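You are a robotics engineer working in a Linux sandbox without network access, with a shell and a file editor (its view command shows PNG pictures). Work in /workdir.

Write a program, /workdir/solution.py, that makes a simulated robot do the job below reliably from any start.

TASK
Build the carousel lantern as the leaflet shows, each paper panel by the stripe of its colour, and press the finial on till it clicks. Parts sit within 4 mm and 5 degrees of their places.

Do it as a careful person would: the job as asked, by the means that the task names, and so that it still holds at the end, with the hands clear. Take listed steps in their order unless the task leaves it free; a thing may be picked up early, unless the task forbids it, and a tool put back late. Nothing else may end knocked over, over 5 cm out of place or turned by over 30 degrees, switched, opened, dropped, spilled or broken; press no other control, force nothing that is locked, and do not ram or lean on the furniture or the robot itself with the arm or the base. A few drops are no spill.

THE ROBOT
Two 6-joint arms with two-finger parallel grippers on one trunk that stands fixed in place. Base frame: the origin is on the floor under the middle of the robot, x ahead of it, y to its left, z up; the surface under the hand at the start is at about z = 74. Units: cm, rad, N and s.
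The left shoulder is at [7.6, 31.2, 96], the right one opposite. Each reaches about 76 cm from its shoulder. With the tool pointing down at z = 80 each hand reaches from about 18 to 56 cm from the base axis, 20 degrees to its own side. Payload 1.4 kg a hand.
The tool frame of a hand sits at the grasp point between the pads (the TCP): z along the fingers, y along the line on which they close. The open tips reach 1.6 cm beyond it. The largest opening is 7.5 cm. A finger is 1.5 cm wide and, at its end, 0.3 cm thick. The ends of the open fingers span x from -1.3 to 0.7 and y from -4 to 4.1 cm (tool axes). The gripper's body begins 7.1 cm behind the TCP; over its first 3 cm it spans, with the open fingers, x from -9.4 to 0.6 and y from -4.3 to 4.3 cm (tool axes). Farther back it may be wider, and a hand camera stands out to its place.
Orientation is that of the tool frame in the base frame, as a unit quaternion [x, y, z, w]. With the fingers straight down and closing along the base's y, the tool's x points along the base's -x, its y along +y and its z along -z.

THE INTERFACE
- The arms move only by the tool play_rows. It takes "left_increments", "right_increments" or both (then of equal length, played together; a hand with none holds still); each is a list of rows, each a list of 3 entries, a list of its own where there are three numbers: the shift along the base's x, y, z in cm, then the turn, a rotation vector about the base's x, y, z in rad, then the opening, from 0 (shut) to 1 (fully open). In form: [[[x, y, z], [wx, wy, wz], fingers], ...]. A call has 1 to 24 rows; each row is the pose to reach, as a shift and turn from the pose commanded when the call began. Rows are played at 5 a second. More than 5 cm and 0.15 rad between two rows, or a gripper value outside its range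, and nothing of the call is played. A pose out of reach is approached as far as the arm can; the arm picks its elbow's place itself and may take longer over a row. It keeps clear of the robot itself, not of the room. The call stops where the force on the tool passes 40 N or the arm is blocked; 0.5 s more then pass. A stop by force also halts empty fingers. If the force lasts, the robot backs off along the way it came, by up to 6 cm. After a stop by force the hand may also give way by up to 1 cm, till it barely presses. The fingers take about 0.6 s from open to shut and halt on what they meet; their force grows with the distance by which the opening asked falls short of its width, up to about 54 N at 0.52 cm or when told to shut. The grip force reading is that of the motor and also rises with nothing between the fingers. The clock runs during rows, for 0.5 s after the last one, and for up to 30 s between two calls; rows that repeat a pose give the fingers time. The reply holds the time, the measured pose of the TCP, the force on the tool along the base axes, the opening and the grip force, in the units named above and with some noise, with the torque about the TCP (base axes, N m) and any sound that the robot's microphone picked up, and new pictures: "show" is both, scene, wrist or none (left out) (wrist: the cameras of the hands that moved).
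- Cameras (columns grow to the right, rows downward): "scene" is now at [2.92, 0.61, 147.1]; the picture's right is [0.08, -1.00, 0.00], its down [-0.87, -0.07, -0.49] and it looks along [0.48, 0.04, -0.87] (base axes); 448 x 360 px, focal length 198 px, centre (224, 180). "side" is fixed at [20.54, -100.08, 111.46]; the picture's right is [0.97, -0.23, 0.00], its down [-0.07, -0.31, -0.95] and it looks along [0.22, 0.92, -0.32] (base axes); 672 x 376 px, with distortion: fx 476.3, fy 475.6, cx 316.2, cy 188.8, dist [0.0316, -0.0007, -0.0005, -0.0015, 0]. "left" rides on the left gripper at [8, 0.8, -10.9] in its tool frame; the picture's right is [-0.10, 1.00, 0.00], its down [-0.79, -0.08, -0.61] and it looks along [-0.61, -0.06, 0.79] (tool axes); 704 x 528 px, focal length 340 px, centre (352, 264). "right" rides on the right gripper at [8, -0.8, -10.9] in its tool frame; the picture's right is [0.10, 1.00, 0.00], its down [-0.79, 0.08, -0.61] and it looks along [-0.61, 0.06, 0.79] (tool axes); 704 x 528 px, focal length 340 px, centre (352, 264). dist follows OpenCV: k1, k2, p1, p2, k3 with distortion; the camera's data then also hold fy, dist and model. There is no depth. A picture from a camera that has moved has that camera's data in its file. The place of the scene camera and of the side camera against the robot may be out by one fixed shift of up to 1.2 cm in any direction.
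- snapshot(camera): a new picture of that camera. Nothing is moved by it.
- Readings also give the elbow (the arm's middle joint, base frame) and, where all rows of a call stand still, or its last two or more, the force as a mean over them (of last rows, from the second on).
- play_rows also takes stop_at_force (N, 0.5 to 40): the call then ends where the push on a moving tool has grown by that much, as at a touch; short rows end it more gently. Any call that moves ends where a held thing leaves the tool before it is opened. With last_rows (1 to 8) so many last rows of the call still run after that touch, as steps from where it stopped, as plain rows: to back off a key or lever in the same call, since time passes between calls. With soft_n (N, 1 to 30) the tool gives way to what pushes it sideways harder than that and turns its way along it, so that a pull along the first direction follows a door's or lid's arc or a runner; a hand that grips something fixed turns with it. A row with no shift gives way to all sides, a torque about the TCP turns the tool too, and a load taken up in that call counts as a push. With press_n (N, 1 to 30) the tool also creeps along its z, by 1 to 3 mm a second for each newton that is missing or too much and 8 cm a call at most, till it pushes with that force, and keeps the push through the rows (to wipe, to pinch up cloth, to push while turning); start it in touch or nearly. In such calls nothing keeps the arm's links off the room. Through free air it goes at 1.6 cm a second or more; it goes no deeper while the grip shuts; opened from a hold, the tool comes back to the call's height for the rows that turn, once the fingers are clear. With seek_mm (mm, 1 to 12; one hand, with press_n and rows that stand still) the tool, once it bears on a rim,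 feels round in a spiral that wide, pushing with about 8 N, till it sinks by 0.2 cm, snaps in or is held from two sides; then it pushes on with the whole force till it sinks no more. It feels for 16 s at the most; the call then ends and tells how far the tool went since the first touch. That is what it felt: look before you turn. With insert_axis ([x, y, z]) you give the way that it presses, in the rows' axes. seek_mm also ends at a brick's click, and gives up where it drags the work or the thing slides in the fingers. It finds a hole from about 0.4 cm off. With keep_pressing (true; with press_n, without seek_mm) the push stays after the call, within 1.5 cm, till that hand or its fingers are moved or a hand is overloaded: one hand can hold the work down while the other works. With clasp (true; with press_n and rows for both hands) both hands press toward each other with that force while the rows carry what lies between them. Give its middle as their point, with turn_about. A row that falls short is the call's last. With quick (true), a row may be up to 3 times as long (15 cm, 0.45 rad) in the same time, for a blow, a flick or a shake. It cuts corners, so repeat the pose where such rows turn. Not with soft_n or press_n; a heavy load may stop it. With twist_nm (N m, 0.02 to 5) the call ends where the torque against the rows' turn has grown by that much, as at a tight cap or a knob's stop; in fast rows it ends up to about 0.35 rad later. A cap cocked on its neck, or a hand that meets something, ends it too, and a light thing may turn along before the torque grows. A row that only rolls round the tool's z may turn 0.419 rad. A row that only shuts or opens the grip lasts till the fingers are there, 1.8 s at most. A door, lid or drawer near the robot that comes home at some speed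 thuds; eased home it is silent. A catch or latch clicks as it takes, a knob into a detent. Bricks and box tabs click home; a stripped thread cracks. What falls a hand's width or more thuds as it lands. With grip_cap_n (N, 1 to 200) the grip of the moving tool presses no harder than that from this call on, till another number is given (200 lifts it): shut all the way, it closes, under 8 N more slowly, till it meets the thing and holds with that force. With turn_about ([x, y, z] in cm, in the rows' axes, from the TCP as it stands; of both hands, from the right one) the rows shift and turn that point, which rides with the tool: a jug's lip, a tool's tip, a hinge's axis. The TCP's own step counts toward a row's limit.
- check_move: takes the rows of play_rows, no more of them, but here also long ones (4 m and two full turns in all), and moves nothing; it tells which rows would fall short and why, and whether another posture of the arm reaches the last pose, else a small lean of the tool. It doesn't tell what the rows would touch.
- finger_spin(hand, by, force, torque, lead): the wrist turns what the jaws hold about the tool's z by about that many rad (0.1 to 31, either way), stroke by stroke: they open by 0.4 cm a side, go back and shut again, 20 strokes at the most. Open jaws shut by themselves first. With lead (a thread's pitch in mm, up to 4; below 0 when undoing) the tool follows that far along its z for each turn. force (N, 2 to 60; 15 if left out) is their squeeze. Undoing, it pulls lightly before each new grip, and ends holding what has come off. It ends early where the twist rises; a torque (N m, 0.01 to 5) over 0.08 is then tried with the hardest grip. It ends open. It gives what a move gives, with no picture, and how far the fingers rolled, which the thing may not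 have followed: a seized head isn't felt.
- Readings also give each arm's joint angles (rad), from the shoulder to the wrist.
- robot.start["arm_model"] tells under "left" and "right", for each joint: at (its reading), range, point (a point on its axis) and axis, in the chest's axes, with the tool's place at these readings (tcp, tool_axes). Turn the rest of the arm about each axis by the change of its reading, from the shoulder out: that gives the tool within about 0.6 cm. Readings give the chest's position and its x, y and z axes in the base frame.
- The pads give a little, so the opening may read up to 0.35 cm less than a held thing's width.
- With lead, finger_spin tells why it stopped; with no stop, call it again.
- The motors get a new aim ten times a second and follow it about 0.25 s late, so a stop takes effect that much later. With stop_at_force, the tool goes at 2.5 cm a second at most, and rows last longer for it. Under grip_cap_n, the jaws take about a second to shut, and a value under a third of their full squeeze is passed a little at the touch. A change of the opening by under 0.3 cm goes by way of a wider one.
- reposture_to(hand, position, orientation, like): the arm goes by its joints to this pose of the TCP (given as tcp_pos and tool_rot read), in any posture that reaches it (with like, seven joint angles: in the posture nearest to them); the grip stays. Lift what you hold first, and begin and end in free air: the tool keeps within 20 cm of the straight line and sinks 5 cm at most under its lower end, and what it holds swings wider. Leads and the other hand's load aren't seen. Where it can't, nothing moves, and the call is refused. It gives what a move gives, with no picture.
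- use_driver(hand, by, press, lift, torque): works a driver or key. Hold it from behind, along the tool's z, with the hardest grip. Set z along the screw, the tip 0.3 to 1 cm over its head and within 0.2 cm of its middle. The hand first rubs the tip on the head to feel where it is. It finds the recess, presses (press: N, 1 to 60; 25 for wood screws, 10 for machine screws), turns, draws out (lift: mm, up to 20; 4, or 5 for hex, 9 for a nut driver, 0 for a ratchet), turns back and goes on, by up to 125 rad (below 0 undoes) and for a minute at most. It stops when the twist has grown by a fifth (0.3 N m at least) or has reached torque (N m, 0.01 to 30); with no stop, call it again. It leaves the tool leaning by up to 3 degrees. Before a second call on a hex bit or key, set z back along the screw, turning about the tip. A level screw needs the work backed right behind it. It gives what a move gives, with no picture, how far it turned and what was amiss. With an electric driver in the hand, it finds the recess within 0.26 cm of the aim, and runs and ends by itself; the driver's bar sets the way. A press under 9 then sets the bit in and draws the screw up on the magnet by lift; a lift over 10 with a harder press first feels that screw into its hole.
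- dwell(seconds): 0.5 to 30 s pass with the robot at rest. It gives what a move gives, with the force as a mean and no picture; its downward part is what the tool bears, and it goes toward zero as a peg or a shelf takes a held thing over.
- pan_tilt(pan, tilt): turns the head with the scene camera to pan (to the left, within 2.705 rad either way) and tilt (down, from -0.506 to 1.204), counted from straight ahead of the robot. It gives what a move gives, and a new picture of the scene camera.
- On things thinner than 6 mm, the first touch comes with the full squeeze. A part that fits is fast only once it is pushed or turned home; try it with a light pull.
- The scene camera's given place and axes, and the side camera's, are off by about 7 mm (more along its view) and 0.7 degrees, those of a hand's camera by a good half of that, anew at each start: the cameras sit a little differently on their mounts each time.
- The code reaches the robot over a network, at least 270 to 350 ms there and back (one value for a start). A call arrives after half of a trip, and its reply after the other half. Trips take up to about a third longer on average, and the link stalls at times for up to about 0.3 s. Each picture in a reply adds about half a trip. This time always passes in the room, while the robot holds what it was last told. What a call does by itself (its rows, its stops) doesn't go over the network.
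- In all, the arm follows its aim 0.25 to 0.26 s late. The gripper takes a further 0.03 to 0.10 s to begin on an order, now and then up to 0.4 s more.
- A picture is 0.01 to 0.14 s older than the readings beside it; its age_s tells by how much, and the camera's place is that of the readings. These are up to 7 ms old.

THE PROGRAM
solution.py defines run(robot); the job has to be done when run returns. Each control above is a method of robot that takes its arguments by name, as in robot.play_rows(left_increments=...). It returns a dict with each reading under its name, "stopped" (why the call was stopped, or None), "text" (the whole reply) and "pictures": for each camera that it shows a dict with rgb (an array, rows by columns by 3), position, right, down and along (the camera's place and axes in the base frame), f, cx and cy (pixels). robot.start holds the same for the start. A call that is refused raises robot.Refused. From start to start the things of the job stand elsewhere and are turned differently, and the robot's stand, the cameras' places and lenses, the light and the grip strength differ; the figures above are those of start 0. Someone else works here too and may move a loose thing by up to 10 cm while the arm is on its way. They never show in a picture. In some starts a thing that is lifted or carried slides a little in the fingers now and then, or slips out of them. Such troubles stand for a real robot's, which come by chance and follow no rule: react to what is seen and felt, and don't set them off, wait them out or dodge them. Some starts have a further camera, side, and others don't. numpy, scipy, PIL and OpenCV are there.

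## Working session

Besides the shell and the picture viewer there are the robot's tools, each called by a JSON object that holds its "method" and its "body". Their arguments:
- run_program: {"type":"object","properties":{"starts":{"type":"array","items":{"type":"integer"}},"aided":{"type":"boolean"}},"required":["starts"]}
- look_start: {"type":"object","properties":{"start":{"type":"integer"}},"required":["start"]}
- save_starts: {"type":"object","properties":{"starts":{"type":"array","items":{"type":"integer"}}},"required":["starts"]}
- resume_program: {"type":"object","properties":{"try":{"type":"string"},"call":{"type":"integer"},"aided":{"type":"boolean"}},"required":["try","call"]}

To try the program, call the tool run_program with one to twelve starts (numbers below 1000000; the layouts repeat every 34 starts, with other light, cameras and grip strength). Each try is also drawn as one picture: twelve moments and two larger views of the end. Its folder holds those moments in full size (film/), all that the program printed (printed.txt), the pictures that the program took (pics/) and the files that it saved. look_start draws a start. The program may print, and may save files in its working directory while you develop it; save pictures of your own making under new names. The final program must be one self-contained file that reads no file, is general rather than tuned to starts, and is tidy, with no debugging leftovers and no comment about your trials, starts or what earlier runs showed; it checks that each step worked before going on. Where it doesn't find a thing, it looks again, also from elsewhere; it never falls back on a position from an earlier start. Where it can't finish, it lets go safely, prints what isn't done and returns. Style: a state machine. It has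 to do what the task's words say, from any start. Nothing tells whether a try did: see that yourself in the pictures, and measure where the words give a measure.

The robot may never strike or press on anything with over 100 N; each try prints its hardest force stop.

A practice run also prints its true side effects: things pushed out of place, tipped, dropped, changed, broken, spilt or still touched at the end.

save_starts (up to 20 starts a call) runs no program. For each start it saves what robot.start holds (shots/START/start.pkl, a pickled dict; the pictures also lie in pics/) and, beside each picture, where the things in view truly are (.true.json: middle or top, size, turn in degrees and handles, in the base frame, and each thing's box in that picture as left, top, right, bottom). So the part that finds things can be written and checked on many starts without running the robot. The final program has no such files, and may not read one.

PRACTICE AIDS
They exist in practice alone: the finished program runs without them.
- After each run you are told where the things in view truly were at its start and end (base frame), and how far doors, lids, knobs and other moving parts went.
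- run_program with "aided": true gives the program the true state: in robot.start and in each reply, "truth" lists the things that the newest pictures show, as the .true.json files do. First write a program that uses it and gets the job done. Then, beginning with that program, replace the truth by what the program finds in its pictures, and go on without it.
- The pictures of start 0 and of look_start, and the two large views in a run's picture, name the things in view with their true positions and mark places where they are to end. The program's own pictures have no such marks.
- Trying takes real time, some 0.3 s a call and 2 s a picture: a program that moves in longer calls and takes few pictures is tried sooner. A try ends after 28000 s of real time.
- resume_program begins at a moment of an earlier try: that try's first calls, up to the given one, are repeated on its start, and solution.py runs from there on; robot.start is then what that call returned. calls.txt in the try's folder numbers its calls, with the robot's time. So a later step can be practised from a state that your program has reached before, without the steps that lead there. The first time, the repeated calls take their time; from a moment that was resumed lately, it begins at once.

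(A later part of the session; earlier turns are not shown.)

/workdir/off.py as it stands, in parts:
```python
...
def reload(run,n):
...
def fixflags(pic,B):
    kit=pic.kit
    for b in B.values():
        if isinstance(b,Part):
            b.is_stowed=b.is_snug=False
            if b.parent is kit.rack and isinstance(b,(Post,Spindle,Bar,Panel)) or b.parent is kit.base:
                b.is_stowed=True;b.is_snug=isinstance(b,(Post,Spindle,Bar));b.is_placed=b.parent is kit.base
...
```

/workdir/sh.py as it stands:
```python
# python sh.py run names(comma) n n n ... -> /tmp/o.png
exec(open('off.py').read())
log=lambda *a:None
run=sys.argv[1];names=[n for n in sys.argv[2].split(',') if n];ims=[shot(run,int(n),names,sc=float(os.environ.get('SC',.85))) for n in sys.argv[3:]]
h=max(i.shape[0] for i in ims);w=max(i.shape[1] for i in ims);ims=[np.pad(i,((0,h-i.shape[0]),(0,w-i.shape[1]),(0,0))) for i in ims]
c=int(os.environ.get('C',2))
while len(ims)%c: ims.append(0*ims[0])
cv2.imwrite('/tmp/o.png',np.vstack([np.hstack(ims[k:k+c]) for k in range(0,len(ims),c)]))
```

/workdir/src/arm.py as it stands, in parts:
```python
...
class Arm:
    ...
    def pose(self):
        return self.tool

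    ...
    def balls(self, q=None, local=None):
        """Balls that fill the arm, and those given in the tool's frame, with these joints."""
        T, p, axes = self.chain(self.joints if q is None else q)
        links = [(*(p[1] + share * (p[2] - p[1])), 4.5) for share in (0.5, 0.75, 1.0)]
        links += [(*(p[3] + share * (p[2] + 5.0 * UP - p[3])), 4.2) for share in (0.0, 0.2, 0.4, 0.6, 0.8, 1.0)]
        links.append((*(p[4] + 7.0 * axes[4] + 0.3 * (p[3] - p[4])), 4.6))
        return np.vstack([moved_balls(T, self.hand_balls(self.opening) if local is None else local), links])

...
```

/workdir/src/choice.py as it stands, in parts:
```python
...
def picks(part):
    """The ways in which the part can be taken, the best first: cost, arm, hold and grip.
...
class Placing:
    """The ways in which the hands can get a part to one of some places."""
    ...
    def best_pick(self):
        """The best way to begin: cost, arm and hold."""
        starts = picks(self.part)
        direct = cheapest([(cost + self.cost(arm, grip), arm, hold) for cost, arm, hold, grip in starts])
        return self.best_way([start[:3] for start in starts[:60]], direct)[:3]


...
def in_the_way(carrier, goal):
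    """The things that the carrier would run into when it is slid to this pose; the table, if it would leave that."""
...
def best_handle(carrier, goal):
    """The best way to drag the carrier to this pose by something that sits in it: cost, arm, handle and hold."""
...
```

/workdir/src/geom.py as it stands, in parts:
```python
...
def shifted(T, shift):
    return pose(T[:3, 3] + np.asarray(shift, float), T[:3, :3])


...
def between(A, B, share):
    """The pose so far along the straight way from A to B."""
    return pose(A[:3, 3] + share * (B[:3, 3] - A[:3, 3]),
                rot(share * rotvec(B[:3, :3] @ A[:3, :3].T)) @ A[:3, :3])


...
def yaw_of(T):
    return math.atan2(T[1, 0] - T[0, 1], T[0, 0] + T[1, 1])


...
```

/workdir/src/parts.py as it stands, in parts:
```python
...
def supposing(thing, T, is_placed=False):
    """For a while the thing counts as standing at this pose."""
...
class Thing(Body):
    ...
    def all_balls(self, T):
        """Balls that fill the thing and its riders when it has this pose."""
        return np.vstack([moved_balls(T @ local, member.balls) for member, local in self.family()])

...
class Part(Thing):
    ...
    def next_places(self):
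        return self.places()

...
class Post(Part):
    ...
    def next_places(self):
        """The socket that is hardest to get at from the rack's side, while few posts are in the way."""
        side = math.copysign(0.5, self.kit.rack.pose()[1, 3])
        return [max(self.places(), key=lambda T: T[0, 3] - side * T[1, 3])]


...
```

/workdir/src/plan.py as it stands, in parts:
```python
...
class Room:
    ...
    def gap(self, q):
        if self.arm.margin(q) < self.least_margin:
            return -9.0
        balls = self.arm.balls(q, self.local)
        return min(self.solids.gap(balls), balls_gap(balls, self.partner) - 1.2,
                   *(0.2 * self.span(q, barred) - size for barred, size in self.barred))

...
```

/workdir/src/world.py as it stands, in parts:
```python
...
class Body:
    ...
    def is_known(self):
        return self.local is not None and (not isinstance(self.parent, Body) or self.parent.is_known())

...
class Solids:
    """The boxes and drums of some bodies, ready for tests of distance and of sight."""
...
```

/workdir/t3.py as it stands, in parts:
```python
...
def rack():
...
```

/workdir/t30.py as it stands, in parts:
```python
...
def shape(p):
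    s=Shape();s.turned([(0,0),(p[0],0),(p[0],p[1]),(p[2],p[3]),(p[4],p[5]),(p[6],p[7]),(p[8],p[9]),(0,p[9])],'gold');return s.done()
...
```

```bash
cd /workdir && grep -n "== \|dragged\|TROUBLE\|grip \|pick" runs/019_start55/log.txt | cut -c1-170 | sed -n '1,70p'; grep -n "== TIDY" -A25 runs/019_start55/log.txt | cut -c1-170 | head -60
```

```text
1:   0 == SURVEY None cpu 0.82
116:  83 == CHOOSE None cpu 25.91
117:  83 == FIND tea light 1 cpu 25.91
128:  90 == CHOOSE tea light 1 cpu 27.93
129:  90 == FIND tea light 1 cpu 27.93
151: 134 == CHOOSE tea light 1 cpu 38.28
152: 134 == FIND tea light 1 cpu 38.28
185: 158 == CHOOSE tea light 1 cpu 46.22
186: 158 pick tea light 1 inf []
187: 158 pick tea light 2 1.95 left
188: 158 == TAKE tea light 2 cpu 48.93
198: 184 grip tea light 2 3.46 28.80
205: 186 == BRING tea light 2 cpu 51.20
221: 213 == FIT tea light 2 cpu 61.22
237: 220 == SEAT tea light 2 cpu 62.08
245: 222 == RELEASE tea light 2 cpu 62.42
246: 228 == CHECK tea light 2 cpu 62.44
254: 228 == CHOOSE tea light 2 cpu 62.72
255: 228 pick tea light 1 inf []
256: 228 == MAKE_WAY tea light 1 cpu 63.42
282: 259 grip spindle 1.48 51.40
285: 263 dragged rack mm[-1.3 -20.6 -0.0] deg[0.0 0.0 3.6] [-5.7 -2.4  2.4]
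288: 267 dragged rack mm[2.4 -4.8 -0.0] deg[0.0 0.0 6.1] [ 1.7 -3.3  3.9]
291: 274 == CHOOSE tea light 1 cpu 78.13
292: 274 == FIND tea light 1 cpu 78.13
298: 285 == CHOOSE tea light 1 cpu 80.31
299: 285 pick tea light 1 inf []
300: 285 == MAKE_WAY tea light 1 cpu 81.12
316: 308 grip spindle 1.47 51.30
319: 310 dragged rack mm[-1.3 -18.3 -0.0] deg[0.0 0.0 1.1] [ 3.9 -3.9 -0.6]
322: 314 dragged rack mm[-0.1 -7.1 0.0] deg[0.0 0.0 3.2] [ 6.1 -4.6 -0.6]
325: 317 dragged rack mm[-1.1 0.1 0.0] deg[0.0 0.0 4.4] [-0.6 -3.7  3.4]
328: 323 == CHOOSE tea light 1 cpu 91.35
329: 323 == FIND tea light 1 cpu 91.35
335: 333 == CHOOSE tea light 1 cpu 93.07
336: 333 pick tea light 1 inf []
337: 333 == MAKE_WAY tea light 1 cpu 93.59
350: 351 grip spindle 1.48 51.00
353: 354 dragged rack mm[-19.2 4.4 -0.0] deg[-0.0 -0.0 0.0] [-10.2  -0.4   6.1]
356: 358 dragged rack mm[-0.7 -5.2 -0.0] deg[-0.0 -0.0 3.8] [-9.6  0.8  5.5]
359: 363 == CHOOSE tea light 1 cpu 99.27
360: 363 == FIND tea light 1 cpu 99.27
366: 372 == CHOOSE tea light 1 cpu 101.03
367: 372 pick tea light 1 4.17 left
368: 372 == TAKE tea light 1 cpu 101.90
378: 390 grip tea light 1 3.43 28.80
385: 393 == BRING tea light 1 cpu 102.62
400: 407 == FIT tea light 1 cpu 105.30
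426: 417 == SEAT tea light 1 cpu 106.18
434: 420 == RELEASE tea light 1 cpu 106.46
435: 426 == CHECK tea light 1 cpu 106.47
443: 426 == CHOOSE tea light 1 cpu 106.75
444: 426 pick spindle 0.05 left
445: 426 == TAKE spindle cpu 106.98
456: 440 grip spindle 1.46 51.40
463: 443 == BRING spindle cpu 107.69
479: 472 == FIT spindle cpu 121.18
504: 484 == SEAT spindle cpu 121.93
511: 487 == RELEASE spindle cpu 122.20
512: 493 == CHECK spindle cpu 122.22
520: 493 == DRAW_NEAR spindle cpu 122.44
521: 493 == CHOOSE spindle cpu 122.66
522: 493 pick carousel 0.00 right
523: 493 == TAKE carousel cpu 123.00
535: 512 grip carousel 1.24 51.80
542: 515 == BRING carousel cpu 124.00
559: 543 == FIT carousel cpu 135.82
587: 552 == SEAT carousel cpu 136.75
596: 554 == RELEASE carousel cpu 137.06
597: 560 == CHECK carousel cpu 137.07
1574:1258 == TIDY finial cpu 223.78
1575-1258 find rack [39.2 35.6 74.7]
1576-1258   path left 2 gap 4.45 from 2.74
1577-1268   PIC 339 left call 781
1578-1268     see rack 0.86 chi 1 len 2528 sh 0.73 far 0.7 mm[-0.3 0.6 0.1] deg[0.1 0.0 -0.0]
1579-1268 == INSPECT None cpu 225.05
1580-1268   path left 2 gap 3.54 from 4.47
1581-1277   PIC 340 left call 784
1582-1277     see base 0.94 chi 4 len 887 sh 0.77 far 1.2 mm[-0.5 -0.3 0.5] deg[-0.1 0.1 0.2]
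1583-1277     see tray 0.77 chi 0 len 191 sh 0.28 far 0.8 mm[-0.2 0.1 -0.3] deg[0.0 0.0 -0.0]
1584-1277     see blue panel 0.96 chi 14 len 497 sh 0.41 far 1.6 mm[0.9 0.1 0.4] deg[0.1 -0.3 0.1]
1585-1277     see top frame 0.91 chi 7 len 1540 sh 0.90 far 0.6 mm[-0.0 -0.1 -0.2] deg[0.1 -0.0 -0.1]
1586-1277     see finial 0.77 chi 0 len 105 sh 0.95 far 0.1 mm[-0.0 0.0 0.0] deg[0.0 -0.0 0.0]
1587-1277   path left 2 gap 3.46 from 3.49
1588-1283   path right 2 gap 3.93 from 3.95
1589-1290   PIC 341 right call 790
1590-1290     see base 0.68 chi 7 len 857 sh 0.72 far 1.3 mm[-0.4 -1.4 0.0] deg[-0.1 0.0 0.0]
1591-1290     see rack 0.88 chi 8 len 1099 sh 0.65 far 2.0 mm[-0.6 0.6 1.1] deg[0.1 -0.0 0.0]
1592-1290     see top frame 0.91 chi 39 len 1540 sh 0.87 far 1.9 mm[0.6 1.4 -0.3] deg[0.0 0.1 0.1]
1593-1290     MISS finial 0.38 chi 3 len 113 sh 1.00 far 0.9 
1594-1290   path right 2 gap 3.61 from 3.95
1595-1295 >> END green panel mm[1.3 0.7 0.2] deg[0.2 -0.5 -0.3]
1596-1295 >> END red panel mm[-1.7 -0.0 -0.6] deg[-0.0 -0.7 0.1]
1597-1295 >> END blue panel mm[0.1 0.0 0.3] deg[-0.1 0.2 -0.1]
1598-1295 >> END yellow panel mm[1.0 -0.7 0.2] deg[-0.2 -0.1 0.2]
1599-1295 >> END top frame mm[0.7 0.7 -0.1] deg[0.1 0.1 0.1]
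```

```bash
cd /workdir && export OMP_NUM_THREADS=1 OPENBLAS_NUM_THREADS=1 && cat src/choice.py; cat > t93.py <<'EOF'
exec(open('/workdir/off.py').read())
for n in (1,10,20,30,40,50,60,70,80,339):
    pic,B=reload('019_55',n);kit=pic.kit
    if kit.rack.is_known(): print(n,kit.rack.pose()[:3,3],np.degrees(yaw_of(kit.rack.pose())),kit.base.pose()[:3,3],[l.is_known() and l.pose()[:3,3] for l in kit.lights])
EOF
python t93.py; grep -n "PIC" runs/019_start55/log.txt | awk '$2>150 && $2<400' | cut -c1-50 | tr '\n' ' '
```

```text
# ---------------------------------------------------------------- choosing hands and grips

NOBODY = np.zeros((0, 4))
PASSING = 5.0      # the cost of passing a part from hand to hand
MEETING = np.array([36.0, 0.0, 102.0])
SLIPS = [pose(UP + sign * np.array(shift), rot_y(sign * turn)) @ pose(-UP)      # how a hold may turn out
         for shift, turn in (((0.5, 0, 0), 0.0), ((0, 0, 0.4), 0.0), ((0, 0, 0), 0.08)) for sign in (-1, 1)]


def effort(room, *tools, lenient=False):
    """A cost for having the tool at all these poses; infinite where it cannot be."""
    joints = [room.arm.joints_for(T) for T in tools]
    cost = max(strain(room.arm, q, 0.025 if lenient else 0.055) for q in joints)
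    for q in joints if cost < math.inf else ():
        gap = room.gap(q)
        if gap < (-0.15 if lenient else 0.05):
            return math.inf
        cost += 1.5 * max(0.0, 0.8 - gap)
    return cost


def picks(part):
    """The ways in which the part can be taken, the best first: cost, arm, hold and grip.

    A hold is the tool's pose in the part's frame.
    """
    found = []
    for arm in part.kit.rig.arms:
        room = Room(arm, part.width + part.spare, ignore=[part], partner=NOBODY)
        for grip, turn in itertools.product(part.grips, part.turns):
            tool = part.pose() @ turn @ grip.pose
            if arm.margin(arm.joints_for(tool)) > 0.0:
                cost = effort(room, tool, backed_off(tool), shifted(tool, part.rise() * UP))
                cost += sum(4.0 for bad in part.bad_holds if distance(bad, tool) < 2.0 and angle(bad, tool) < 0.35)
                if cost < math.inf:
                    found.append((cost + grip.cost, arm, turn @ grip.pose, grip))
    return sorted(found, key=lambda option: option[0])


class Placing:
    """The ways in which the hands can get a part to one of some places."""

    def __init__(self, part, places):
        self.part, self.places, self.rig = part, places, part.kit.rig
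        self.rooms = {arm: Room(arm, part.width + part.spare / 2, ignore=[part], partner=NOBODY) for arm in self.rig.arms}
        self.hands = {arm: arm.hand_balls(part.width + part.spare) for arm in self.rig.arms}
        self.by_grip = {}
        self.holder = part.parent if isinstance(part.parent, Arm) else None

    def price(self, arm, tool, slack):
        low, high = (shifted(tool, height * UP) for height in self.part.heights(slack))
        return effort(self.rooms[arm], low, backed_off(low, 2.5), high, lenient=slack > 0.0) + self.part.awkwardness(tool)

    def direct(self, arm, hold, slack=0.0):
        """The least cost of placing the part with this hold, and the part's pose then."""
        goals = [place @ turn for place in self.places for turn in self.part.turns]
        return cheapest([(self.price(arm, goal @ hold, slack), goal) for goal in goals])

    def cost(self, arm, grip):
        """The same for a grip that is yet to be taken; it is dearer if a small slip would spoil it."""
        if (arm, grip) not in self.by_grip:
            hold = self.part.squared(grip.pose)
            cost, goal = self.direct(arm, hold)
            spoilt = [self.price(arm, goal @ hold @ slip, 1.0) == math.inf for slip in SLIPS if cost < math.inf]
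            self.by_grip[arm, grip] = cost + 2.5 * sum(spoilt)
        return self.by_grip[arm, grip]

    def least_cost(self, enough=2.5):
        """The cost of placing the part in the best grip for that, or in one that is good enough."""
        least = math.inf
        for grip, arm in itertools.product(sorted(self.part.grips, key=lambda grip: grip.cost), self.rig.arms):
            if least > enough:
                least = min(least, self.cost(arm, grip))
        return least

    def passing(self, starts, limit=math.inf):
        """The best way on from one of these (cost, arm, hold) by the other hand.

        Gives the cost, that arm and hold, the other hand's hold and the part's pose when it is passed.
        """
        part, best, tried = self.part, (limit,), 0
        if min((start[0] for start in starts), default=math.inf) + PASSING >= limit:
            return (math.inf,)
        pairs = [(cost + PASSING + grip.cost + self.cost(self.rig.other(arm), grip), arm, hold, turn @ grip.pose)
                 for cost, arm, hold in starts for grip in part.grips for turn in part.turns[::1 + part.sides // 12]]
        for cost, arm, hold, new_hold in sorted(pairs, key=lambda pair: pair[0])[:4000]:
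            if cost + 1.0 >= best[0] or tried > 40:
                break
            if self.has_room(arm, hold, new_hold):
                price, *meeting = self.meeting(arm, hold, new_hold)
                best, tried = cheapest([best, (cost + price, arm, hold, new_hold, *meeting)]), tried + 1
        return best if len(best) > 1 else (math.inf,)

    def passing_twice(self, starts):
        """The same, where the part has to come back to the first hand in a new hold."""
        new_holds = [turn @ grip.pose for grip in self.part.grips for turn in self.part.turns[::1 + self.part.sides // 6]]
        for cost, arm, hold in starts[:8] if self.least_cost() < math.inf else ():
            middles = [(cost + PASSING, self.rig.other(arm), new) for new in new_holds if self.has_room(arm, hold, new)]
            for _ in range(3 + 12 // len(starts)):
                best = self.passing(middles)
                if best[0] == math.inf:
                    break
                price, *meeting = self.meeting(arm, hold, best[2])
                if price < math.inf:
                    return best[0] + price, arm, hold, best[2], *meeting
                middles = [middle for middle in middles if middle[2] is not best[2]]
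        return (math.inf,)

    def has_room(self, giver, hold, new_hold):
        """Whether both hands can have hold of the part at once, and each can back off; a planned hold needs more room."""
        need = 1.15 if giver is self.holder else 1.5
        return all(balls_gap(moved_balls(backed_off(hold, one), self.hands[giver]),
                             moved_balls(backed_off(new_hold, two), self.hands[self.rig.other(giver)])) > need
                   for one, two in ((0.0, 0.0), (0.0, BACK_OFF), (BACK_OFF, 0.0)))

    def meeting(self, giver, hold, new_hold):
        """The best pose of the part for the other hand to take it in: cost and pose."""
        taker, part, is_real = self.rig.other(giver), self.part, giver is self.holder
        easy = [down(-0.9 * SIDE[arm.hand], 0.8) @ T[:3, :3].T for arm, T in ((giver, hold), (taker, new_hold))]
        mean = Rotation.from_matrix(easy).mean().as_matrix()
        options = []
        for scatter in RANDOM.normal(size=(300, 6)).clip(-2, 2) * [4.0, 4.0, 3.0, 0.5, 0.5, 0.5]:
            T = pose(MEETING + scatter[:3], rot(scatter[3:]) @ mean) @ pose(-(hold[:3, 3] + new_hold[:3, 3]) / 2)
            cost = strain(giver, giver.joints_for(T @ hold)) + 0.6 * tilt_of(T)
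            if cost < math.inf:
                options.append((cost + strain(taker, taker.joints_for(T @ new_hold)), T))
        for cost, T in sorted(options, key=lambda option: option[0])[:25]:
            for arm, mine, theirs in ((giver, hold, new_hold), (taker, new_hold, hold)):
                if cost < math.inf:
                    waiting = self.rig.other(arm)
                    partner = waiting.balls(waiting.joints_for(T @ theirs), waiting.hand_balls(part.width))
                    room = Room(arm, part.width + part.spare, ignore=[part], partner=partner + [0, 0, 0, 0.15 - 0.35 * is_real])
                    cost += effort(room, T @ mine, backed_off(T @ mine), lenient=is_real)
            if cost < math.inf and self.rooms[giver].solids.gap(moved_balls(T, part.balls)) > 2.0:
                return cost, T
        return (math.inf,)

    def best_way(self, starts, direct):
        best = cheapest([direct, self.passing(starts, direct[0])])
        return best if best[0] < math.inf else self.passing_twice(starts)

    def best_pick(self):
        """The best way to begin: cost, arm and hold."""
        starts = picks(self.part)
        direct = cheapest([(cost + self.cost(arm, grip), arm, hold) for cost, arm, hold, grip in starts])
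        return self.best_way([start[:3] for start in starts[:60]], direct)[:3]


def resting_place(arm, shunned):
    """Where the arm can lay its part down: on a free spot away from these balls, or else where it was taken."""
    part, hold, kit = arm.held, inv(arm.held.local), arm.held.kit
    room = Room(arm, part.width + part.spare / 2, ignore=[part], partner=NOBODY)
    others, points = kit.beside(part), kit.grid(6.0)
    points = points[np.argsort(np.linalg.norm(points - arm.tool[:3, 3], axis=1))[:40 * part.may_lie]]
    spots = [T for T in kit.resting_poses(part, part.rests[-1][::4], points)
             if others.gap(moved_balls(shifted(T, UP), part.balls)) > 0.7
             and balls_gap(moved_balls(T, part.balls), shunned) > 6.0]
    for places in (spots, [part.home]):
        tools = [place @ turn @ hold for place in places for turn in part.turns]
        _, *tool = cheapest([(effort(room, T, backed_off(T, 2.5), shifted(T, part.lift * UP), lenient=True), T) for T in tools])
        if tool:
            return tool[0] @ part.local
    return None


# ---------------------------------------------------------------- choosing how to slide the rack or the base

SLIDES = sorted(((x, y, 0.0) for x in np.arange(-12.0, 3.0, 2.0) for y in np.arange(-10.0, 11.0, 2.5) if x or y),
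                key=np.linalg.norm)


def in_the_way(carrier, goal):
    """The things that the carrier would run into when it is slid to this pose; the table, if it would leave that."""
    kit, here = carrier.kit, carrier.all_balls(carrier.pose())
    shares = np.linspace(0.0, 1.0, int(distance(carrier.pose(), goal)) + 2)[1:]
    swept = np.vstack([carrier.all_balls(between(carrier.pose(), goal, share)) for share in shares])
    found = [kit.table] * bool(kit.on_the_table(carrier.all_balls(goal)[:, :3]).mean() < 0.9)
    for thing in kit.world.things():
        solids, rise = Solids([(thing.shape, thing.pose())]), [0, 0, 1.5 * (thing in (kit.table, kit.trunk)), 0]
        if not thing.rides_on(carrier) and solids.gap(swept + rise) < min(solids.gap(here + rise) - 0.05, 1.0):
            found.append(thing)
    return found


def best_handle(carrier, goal):
    """The best way to drag the carrier to this pose by something that sits in it: cost, arm, handle and hold."""
    options = []
    for handle in (member for member, _ in carrier.family() if member.is_snug and member.parent is carrier):
        for cost, arm, hold, _ in picks(handle)[:40]:
            for share in (0.5, 1.0, 1.15):
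                with supposing(carrier, between(carrier.pose(), goal, share)):
                    room, tool = Room(arm, handle.width + handle.spare, ignore=[handle], partner=NOBODY), handle.pose() @ hold
                    cost += effort(room, tool, backed_off(tool)) / 3
            options.append((cost + 0.5 * (tool[2, 3] - TABLE_Z), arm, handle, hold))
    return cheapest(options)


def best_slide(carrier, hardship, enough):
    """Where to slide the carrier so that the hardship (a cost) is least; None if it is best left where it is."""
    options = [(hardship(), None)]
    for shift in SLIDES if options[0][0] > enough else ():
        price, goal = 1.0 + 0.5 * np.linalg.norm(shift), shifted(carrier.pose(), shift)
        if price + enough / 2 > cheapest(options)[0]:
            break
        blockers = in_the_way(carrier, goal)
        if all(thing in carrier.kit.loose() and thing.is_small for thing in blockers):
            with supposing(carrier, goal):
                cost = price + 6.0 * len(blockers) + hardship()
            log('  slide', carrier.name, np.array(shift), cost, len(blockers))  #D
            if cost < cheapest(options)[0] and best_handle(carrier, goal)[0] < math.inf and all(map(picks, blockers)):
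                options.append((cost, goal))
    return cheapest(options)[1]


def hardest_placing(kit):
    """The cost of the hardest of all placings that are yet to come."""
    worst = 0.0
    with contextlib.ExitStack() as built:
        for part in kit.to_do():
            place = part.next_places()[0]
            if worst < math.inf:
                worst = max(worst, Placing(part, [place]).least_cost())
            built.enter_context(supposing(part, place, True))
    return worst
10 [36.545 28.92  74.803] 0.014564418471808364 [32.833 -2.312 76.795] [array([20.465, 30.073, 74.   ]), False]
20 [36.35  28.947 74.804] -0.0167107395119854 [32.621 -2.283 76.791] [array([20.271, 30.107, 74.005]), array([59.973, 41.174, 75.852])]
30 [36.354 28.947 74.804] -0.020745768833540755 [32.637 -2.231 76.792] [array([20.275, 30.11 , 74.005]), array([33.899, -5.765, 76.237])]
40 [37.563 32.89  74.803] 8.133716846619683 [32.667 -2.246 76.795] [array([20.256, 30.113, 74.007]), array([33.917, -5.671, 76.252])]
50 [37.423 35.286 74.8  ] 12.451542340179058 [32.667 -2.248 76.796] [array([20.258, 30.12 , 74.001]), array([33.918, -5.673, 76.253])]
60 [39.429 34.745 74.804] 16.460453797676287 [32.664 -2.258 76.796] [array([26.832, 10.099, 77.722]), array([33.916, -5.682, 76.253])]
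70 [39.417 34.75  74.802] 16.461741292854207 [32.666 -2.253 76.796] [array([31.479,  1.069, 76.333]), array([33.917, -5.678, 76.252])]
80 [39.416 34.742 74.802] 16.408895650340078 [32.665 -2.255 76.796] [array([31.464,  1.043, 76.212]), array([33.917, -5.68 , 76.253])]
339 [39.416 34.707 74.795] 16.441996996887408 [32.683 -2.209 76.812] [array([31.498,  1.094, 76.229]), array([33.917, -5.64 , 76.266])]
177: 158   PIC 15 right call 62 190: 174   PIC 16 left call 67 192: 177   PIC 17 left call 69 194: 179   PIC 18 left call 71 199: 184   PIC 19 left call 74 202: 186   PIC 20 left call 76 208: 197   PIC 21 left call 80 211: 200   PIC 22 left call 82 215: 213   PIC 23 right call 85 218: 213   PIC 24 left call 86 222: 216   PIC 25 right call 88 225: 216   PIC 26 left call 89 230: 220   PIC 27 right call 91 233: 220   PIC 28 left call 92 238: 222   PIC 29 right call 94 241: 222   PIC 30 left call 95 247: 228   PIC 31 left call 99 250: 228   PIC 32 right call 100 271: 248   PIC 33 left call 104 274: 252   PIC 34 left call 106 277: 255   PIC 35 left call 108 283: 263   PIC 36 left call 112 286: 267   PIC 37 left call 114 289: 274   PIC 38 left call 118 295: 285   PIC 39 left call 123 307: 299   PIC 40 left call 127 309: 303   PIC 41 left call 129 312: 306   PIC 42 left call 131 317: 310   PIC 43 left call 134 320: 314   PIC 44 left call 136 323: 317   PIC 45 left call 138 326: 323   PIC 46 left call 142 332: 333   PIC 47 left call 147 341: 343   PIC 48 left call 151 343: 346   PIC 49 left call 153 346: 349   PIC 50 left call 155 351: 354   PIC 51 left call 158 354: 358   PIC 52 left call 160 357: 363   PIC 53 left call 164 363: 372   PIC 54 left call 168 370: 382   PIC 55 left call 173 373: 385   PIC 56 left call 175 375: 387   PIC 57 left call 177 379: 390   PIC 58 left call 179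 382: 393   PIC 59 left call 181 388: 398   PIC 60 left call 184 
```

View /workdir/runs/019_start55/film.png

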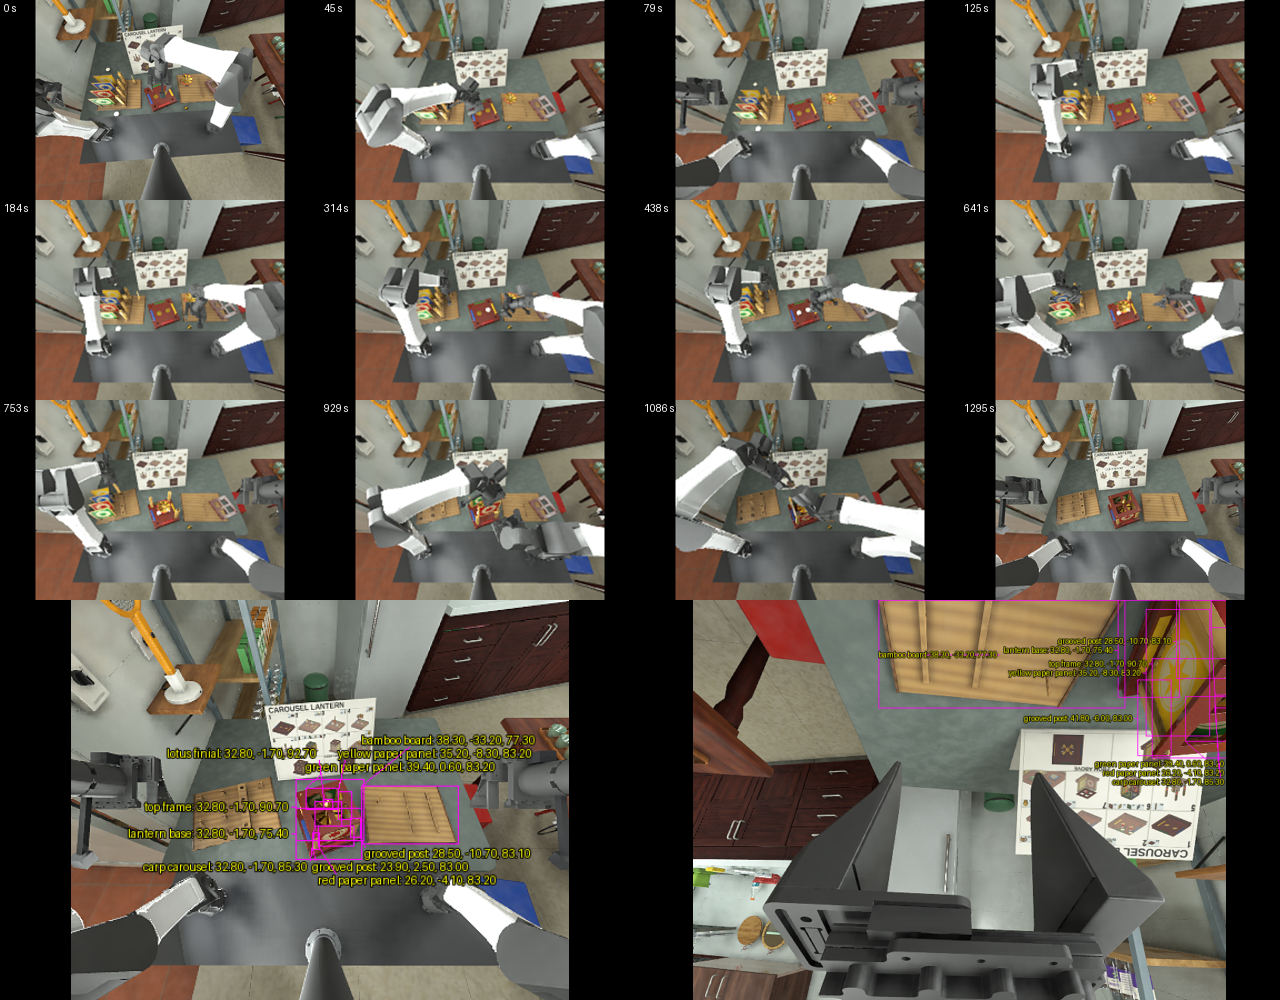

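```bash
cd /workdir && export OMP_NUM_THREADS=1 OPENBLAS_NUM_THREADS=1 && cat > t93.py <<'EOF'
exec(open('/workdir/off.py').read())
pic,B=reload('019_55',20);home=pic.kit.rack.pose()
pic,B=reload('019_55',339);fixflags(pic,B);kit=pic.kit;rack=kit.rack
for share in (1,.85,.7,.55,.4):
    T=between(rack.pose(),home,share)
    h=best_handle(rack,T)
    print(share,[t.name for t in in_the_way(rack,T)],h[0],len(h)>1 and (h[1].hand,h[2].name,h[3][:3,3]))
bar=B["rack's bar"];print(len(picks(bar)),[(round(c,1),a.hand,h[:3,3]) for c,a,h,g in picks(bar)[:8]])
pic,B=reload('019_55',32);fixflags(pic,B);kit=pic.kit;rack=kit.rack;part=kit.lights[0]
print(part.pose()[:3,3],picks(part)[:1])
for x in (-2,0,2,3,4,5):
    row=[]
    for y in (-5,-2.5,0,2.5,5):
        goal=shifted(rack.pose(),(x,y,0))
        with supposing(rack,goal):
            c=Placing(part,part.next_places()).best_pick()[0]
        h=best_handle(rack,goal) if c<np.inf else (np.inf,)
        row.append('%5.1f %s %5.1f %s'%(c,[t.name for t in in_the_way(rack,goal)],h[0],len(h)>1 and h[2].name))
    print(x,row)
EOF
python t93.py; sed -n 256,270p runs/019_start55/log.txt;  sed -n 300,306p runs/019_start55/log.txt; sed -n 337,341p runs/019_start55/log.txt; grep -n "def rack_shape" -B3 -A32 src/shapes.py; grep -n "BAR_Y\b.*=\|SPINDLE_AT.*=\|BOARD_HALF.*=" src/*.py
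```

```text
1 ['leaflet'] 2.9230234215499773 ('left', "rack's bar", array([-0.233,  0.   ,  2.219]))
0.85 ['leaflet'] 2.922171379083195 ('left', "rack's bar", array([-0.233,  0.   ,  2.219]))
0.7 ['leaflet'] 2.9213150197441347 ('left', "rack's bar", array([9.267, 0.   , 2.219]))
0.55 ['leaflet'] 2.9203926669277034 ('left', "rack's bar", array([9.267, 0.   , 2.219]))
0.4 ['leaflet'] 2.9194817233053736 ('left', "rack's bar", array([9.267, 0.   , 2.219]))
17 [(1.0, 'left', array([-9.733,  0.   ,  2.219])), (1.0, 'left', array([-0.233,  0.   ,  2.219])), (1.0, 'left', array([5.567, 0.   , 2.219])), (1.0, 'left', array([9.267, 0.   , 2.219])), (1.0, 'left', array([-6.033,  0.   ,  2.219])), (1.4, 'left', array([5.377, 0.   , 2.145])), (1.4, 'left', array([9.077, 0.   , 2.145])), (1.4, 'left', array([-0.423,  0.   ,  2.145]))]
[20.276 30.11  74.005] []
-2 ["  inf ['base', 'tea light 1']   inf False", "  inf ['base', 'tea light 1']   inf False", "  inf ['tea light 1']   inf False", "  inf ['tea light 1']   inf False", "  inf ['tea light 1']   inf False"]
0 ["  inf ['base']   inf False", "  inf ['base']   inf False", '  inf []   inf False', '  inf []   inf False', '  inf []   inf False']
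2 ["  inf ['base']   inf False", "  inf ['base']   inf False", '  inf []   inf False', '  inf []   inf False', '  4.8 []   2.6 spindle']
3 ["  inf ['base']   inf False", "  inf ['base']   inf False", '  inf []   inf False', '  inf []   inf False', '  4.2 []   2.6 spindle']
4 ["  inf ['leaflet', 'base']   inf False", "  inf ['leaflet', 'base']   inf False", "  inf ['leaflet']   inf False", "  6.2 ['leaflet']   2.6 spindle", "  3.2 ['leaflet']   2.6 spindle"]
5 ["  5.4 ['leaflet', 'base']   2.6 spindle", "  6.8 ['leaflet', 'base']   2.6 spindle", "  6.8 ['leaflet']   2.6 spindle", "  4.2 ['leaflet']   2.6 spindle", "  3.2 ['leaflet']   2.6 spindle"]
 228 == MAKE_WAY tea light 1 cpu 63.42
 228   slide rack [-2.  0.  0.] inf 1
 228   slide rack [2. 0. 0.] inf 0
 228   slide rack [0.  2.5 0. ] inf 0
 228   slide rack [-2.   2.5  0. ] inf 1
 228   slide rack [2.  2.5 0. ] inf 0
 228   slide rack [-4.  0.  0.] inf 1
 228   slide rack [-4.   2.5  0. ] inf 1
 228   slide rack [0. 5. 0.] inf 0
 228   slide rack [-2.  5.  0.] inf 1
 228   slide rack [2. 5. 0.] 8.54 0
 228   slide rack [-6.  0.  0.] inf 1
 228   slide rack [-4.  5.  0.] inf 1
 228   slide rack [-6.   2.5  0. ] inf 1
 244   path left 3 gap 1.67 from 2.83
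 285 == MAKE_WAY tea light 1 cpu 81.12
 285   slide rack [-2.  0.  0.] inf 0
 285   slide rack [ 0.  -2.5  0. ] inf 0
 285   slide rack [0.  2.5 0. ] 6.94 0
 285   slide rack [-2.  -2.5  0. ] inf 1
 285   slide rack [-2.   2.5  0. ] inf 0
 296   path left 3 gap 1.65 from 4.30
 333 == MAKE_WAY tea light 1 cpu 93.59
 333   slide rack [-2.  0.  0.] inf 0
 333   slide rack [2. 0. 0.] 5.48 0
 339   path left 3 gap 1.63 from 4.19
 343   PIC 48 left call 151
180-    return s
181-
182-
183:def rack_shape():
184-    s = board_shape()
185-    s.block((SPINDLE_AT[0] - 1.2, SPINDLE_AT[1] - 1.2, 0), (SPINDLE_AT[0] + 1.2, SPINDLE_AT[1] + 1.2, TENON), "bamboo")
186-    s.patch(np.linspace(-11, 11, 6), [-15, -11, -8], [0], "bamboo", 0.5)
187-    s.patch([-11.5], [-3, 2, 7, 12, 15], [0], "bamboo", 0.5)
188-    s.patch([-14], np.linspace(-15, 15, 7), [-0.8], "bamboo", -0.5)
189-    s.patch(np.linspace(-11, 11, 6), [-18], [-0.8], "bamboo", -0.5)
190-    for x, y, side in itertools.product(RACK_SLOTS, (PANEL_Y - 4.5, PANEL_Y + 4.5), (-0.56, 0.56)):
191-        s.block((x + side - 0.25, y - 0.8, 0), (x + side + 0.25, y + 0.8, 2.5), "bamboo")
192-    return s.done()
193-
194-
195-def bar_shape():
196-    s = Shape()
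197-    s.block((-10.7, -1.6, 0), (10.7, 1.6, TENON), "bamboo")
198-    return s.done()
199-
200-
201-def tray_shape():
202-    s = board_shape()
203-    for y in (-11.5, -1.5):
204-        s.block((-9, y - 0.5, 0), (9, y + 0.5, 0.9), "bamboo")
205-    s.turned([(0.3, 0), (0.3, PEG_HEIGHT), (0, PEG_HEIGHT)], "bamboo", PEG_AT)
206-    s.patch(np.linspace(-11, 11, 6), np.linspace(-15, 15, 7), [0], "bamboo", 0.5)
207-    s.patch([-14, 14], np.linspace(-15, 15, 7), [-0.8], "bamboo", -0.7)
208-    s.patch(np.linspace(-11, 11, 6), [-18, 18], [-0.8], "bamboo", -0.7)
209-    return s.done()
210-
211-
212-def post_shape():
213-    """Grooved on its +x and -y faces; the origin is on the shoulder above the tenon."""
214-    s = Shape()
215-    s.block((-0.9, -0.9, 0), (0.9, 0.9, POST_HEIGHT), "bamboo")
src/shapes.py:144:BASE_HALF, BOARD_HALF, TABLE_HALF = (9.6, 9.6), (12.5, 16.5), (40.0, 60.0)
src/shapes.py:153:BAR_Y, PANEL_Y = -4.0, 8.5
src/shapes.py:154:SPINDLE_AT, PEG_AT, PEG_HEIGHT = (8.7, -11.5), (4.5, 10.5), 5.8
```

```bash
cd /workdir && export OMP_NUM_THREADS=1 OPENBLAS_NUM_THREADS=1 && cat > t93.py <<'EOF'
exec(open('/workdir/off.py').read())
pic,B=reload('019_55',20);home=pic.kit.rack.pose()
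pic,B=reload('019_55',339);fixflags(pic,B);kit=pic.kit;rack=kit.rack
print(kit.leaflet.pose(),kit.leaflet.shape.solids)
for th in (kit.leaflet,kit.base):
  S=Solids([(th.shape,th.pose())])
  print(th.name,[round(S.gap(rack.all_balls(between(rack.pose(),home,s))),2) for s in np.linspace(0,1,11)])
print(rack.balls[:,3].max())
EOF
python t93.py; grep -n "def leaflet_shape" -A22 src/shapes.py; grep -n "def shape_balls" -A22 src/*.py; grep -n "def board_shape" -A12 src/shapes.py;  SC=.7 C=2 python sh.py 019_55 "rack,leaflet,base" 339 341 52 39
```

```text
[[ 0.863 -0.118  0.491 56.101]
 [ 0.104  0.993  0.057 -1.768]
 [-0.494  0.002  0.869 73.767]
 [ 0.     0.     0.     1.   ]] [[ 0.5  0.  15.5  0.5 21.  15.5  0. ]]
leaflet [2.57, 1.84, 1.05, 0.2, 0.58, 1.32, 2.11, 2.87, 3.57, 4.21, 4.81]
base [6.5, 6.22, 5.9, 5.54, 5.14, 4.71, 4.24, 3.7, 3.13, 2.53, 1.94]
1.0
317:def leaflet_shape():
318-    """The sheet on its stand, by the middle of its lower edge; its z runs up the sheet."""
319-    s = Shape()
320-    s.box((0, -21, 0), (1, 21, 31))
321-    s.outline([(0, -21, 0), (0, 21, 0), (0, 21, 31), (0, -21, 31)], "paper")
322-    for inset, weight in ((1.0, 1.0), (-1.5, -1.0)):
323-        s.patch([0], np.linspace(-19, 19, 12), [inset, 31 - inset], "paper", weight)
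324-        s.patch([0], [inset - 21, 21 - inset], np.linspace(2, 29, 9), "paper", weight)
325-    return s.done()
326-
327-
328-def trunk_shape():
329-    """The robot's trunk, and the level in front of it that the hands stay above."""
330-    s = Shape()
331-    s.box((17, -110, 60), (110, 110, TABLE_Z - 0.2))
332-    s.box((-10, -47, 79.2), (16.9, 47, 87.4))
333-    s.box((-3, -3, 86), (3, 3, 135))
334-    for y in (-30, 30):
335-        s.drum(6.5, 86, 100, (6, y))
336-    return s.done()
src/plan.py:13:def shape_balls(shape):
src/plan.py-14-    """Balls that roughly fill a shape's solids."""
src/plan.py-15-    rows = []
src/plan.py-16-    for *centre, hx, hy, hz, is_round in shape.solids:
src/plan.py-17-        half = np.array([hx, hy, hz])
src/plan.py-18-        radius = max(half.min(), 0.2)
src/plan.py-19-        spans = np.maximum(half - radius, 0.0)
src/plan.py-20-        steps = [np.linspace(-s, s, int(math.ceil(2 * s / max(1.4 * radius, 1.2) - 0.01)) + 1) for s in spans]
src/plan.py-21-        points = np.array(list(itertools.product(*steps)))
src/plan.py-22-        if is_round:
src/plan.py-23-            points[:, :2] *= np.minimum(1.0, spans[0] / (np.hypot(*points[:, :2].T) + 1e-9))[:, None]
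src/plan.py-24-        rows.append(np.column_stack([points + centre, np.full(len(points), radius)]))
src/plan.py-25-    return np.vstack(rows)
src/plan.py-26-
src/plan.py-27-
src/plan.py-28-def balls_gap(a, b):
src/plan.py-29-    return float((cdist(a[:, :3], b[:, :3]) - a[:, 3:] - b[:, 3]).min(initial=99.0))
src/plan.py-30-
src/plan.py-31-
src/plan.py-32-class Room:
src/plan.py-33-    """The room that one arm has, with a given opening of its grip and what it carries."""
src/plan.py-34-
src/plan.py-35-    def __init__(self, arm, opening=None, load=None, ignore=(), partner=None):
175:def board_shape():
176-    s = Shape()
177-    s.block((-12.5, -16.5, -0.8), (12.5, 16.5, 0), "bamboo")
178-    for y in (-16.5, 16.0):
179-        s.block((-12.5, y, 0), (12.5, y + 0.5, 0.32), "bamboo")
180-    return s
181-
182-
183-def rack_shape():
184-    s = board_shape()
185-    s.block((SPINDLE_AT[0] - 1.2, SPINDLE_AT[1] - 1.2, 0), (SPINDLE_AT[0] + 1.2, SPINDLE_AT[1] + 1.2, TENON), "bamboo")
186-    s.patch(np.linspace(-11, 11, 6), [-15, -11, -8], [0], "bamboo", 0.5)
187-    s.patch([-11.5], [-3, 2, 7, 12, 15], [0], "bamboo", 0.5)
```

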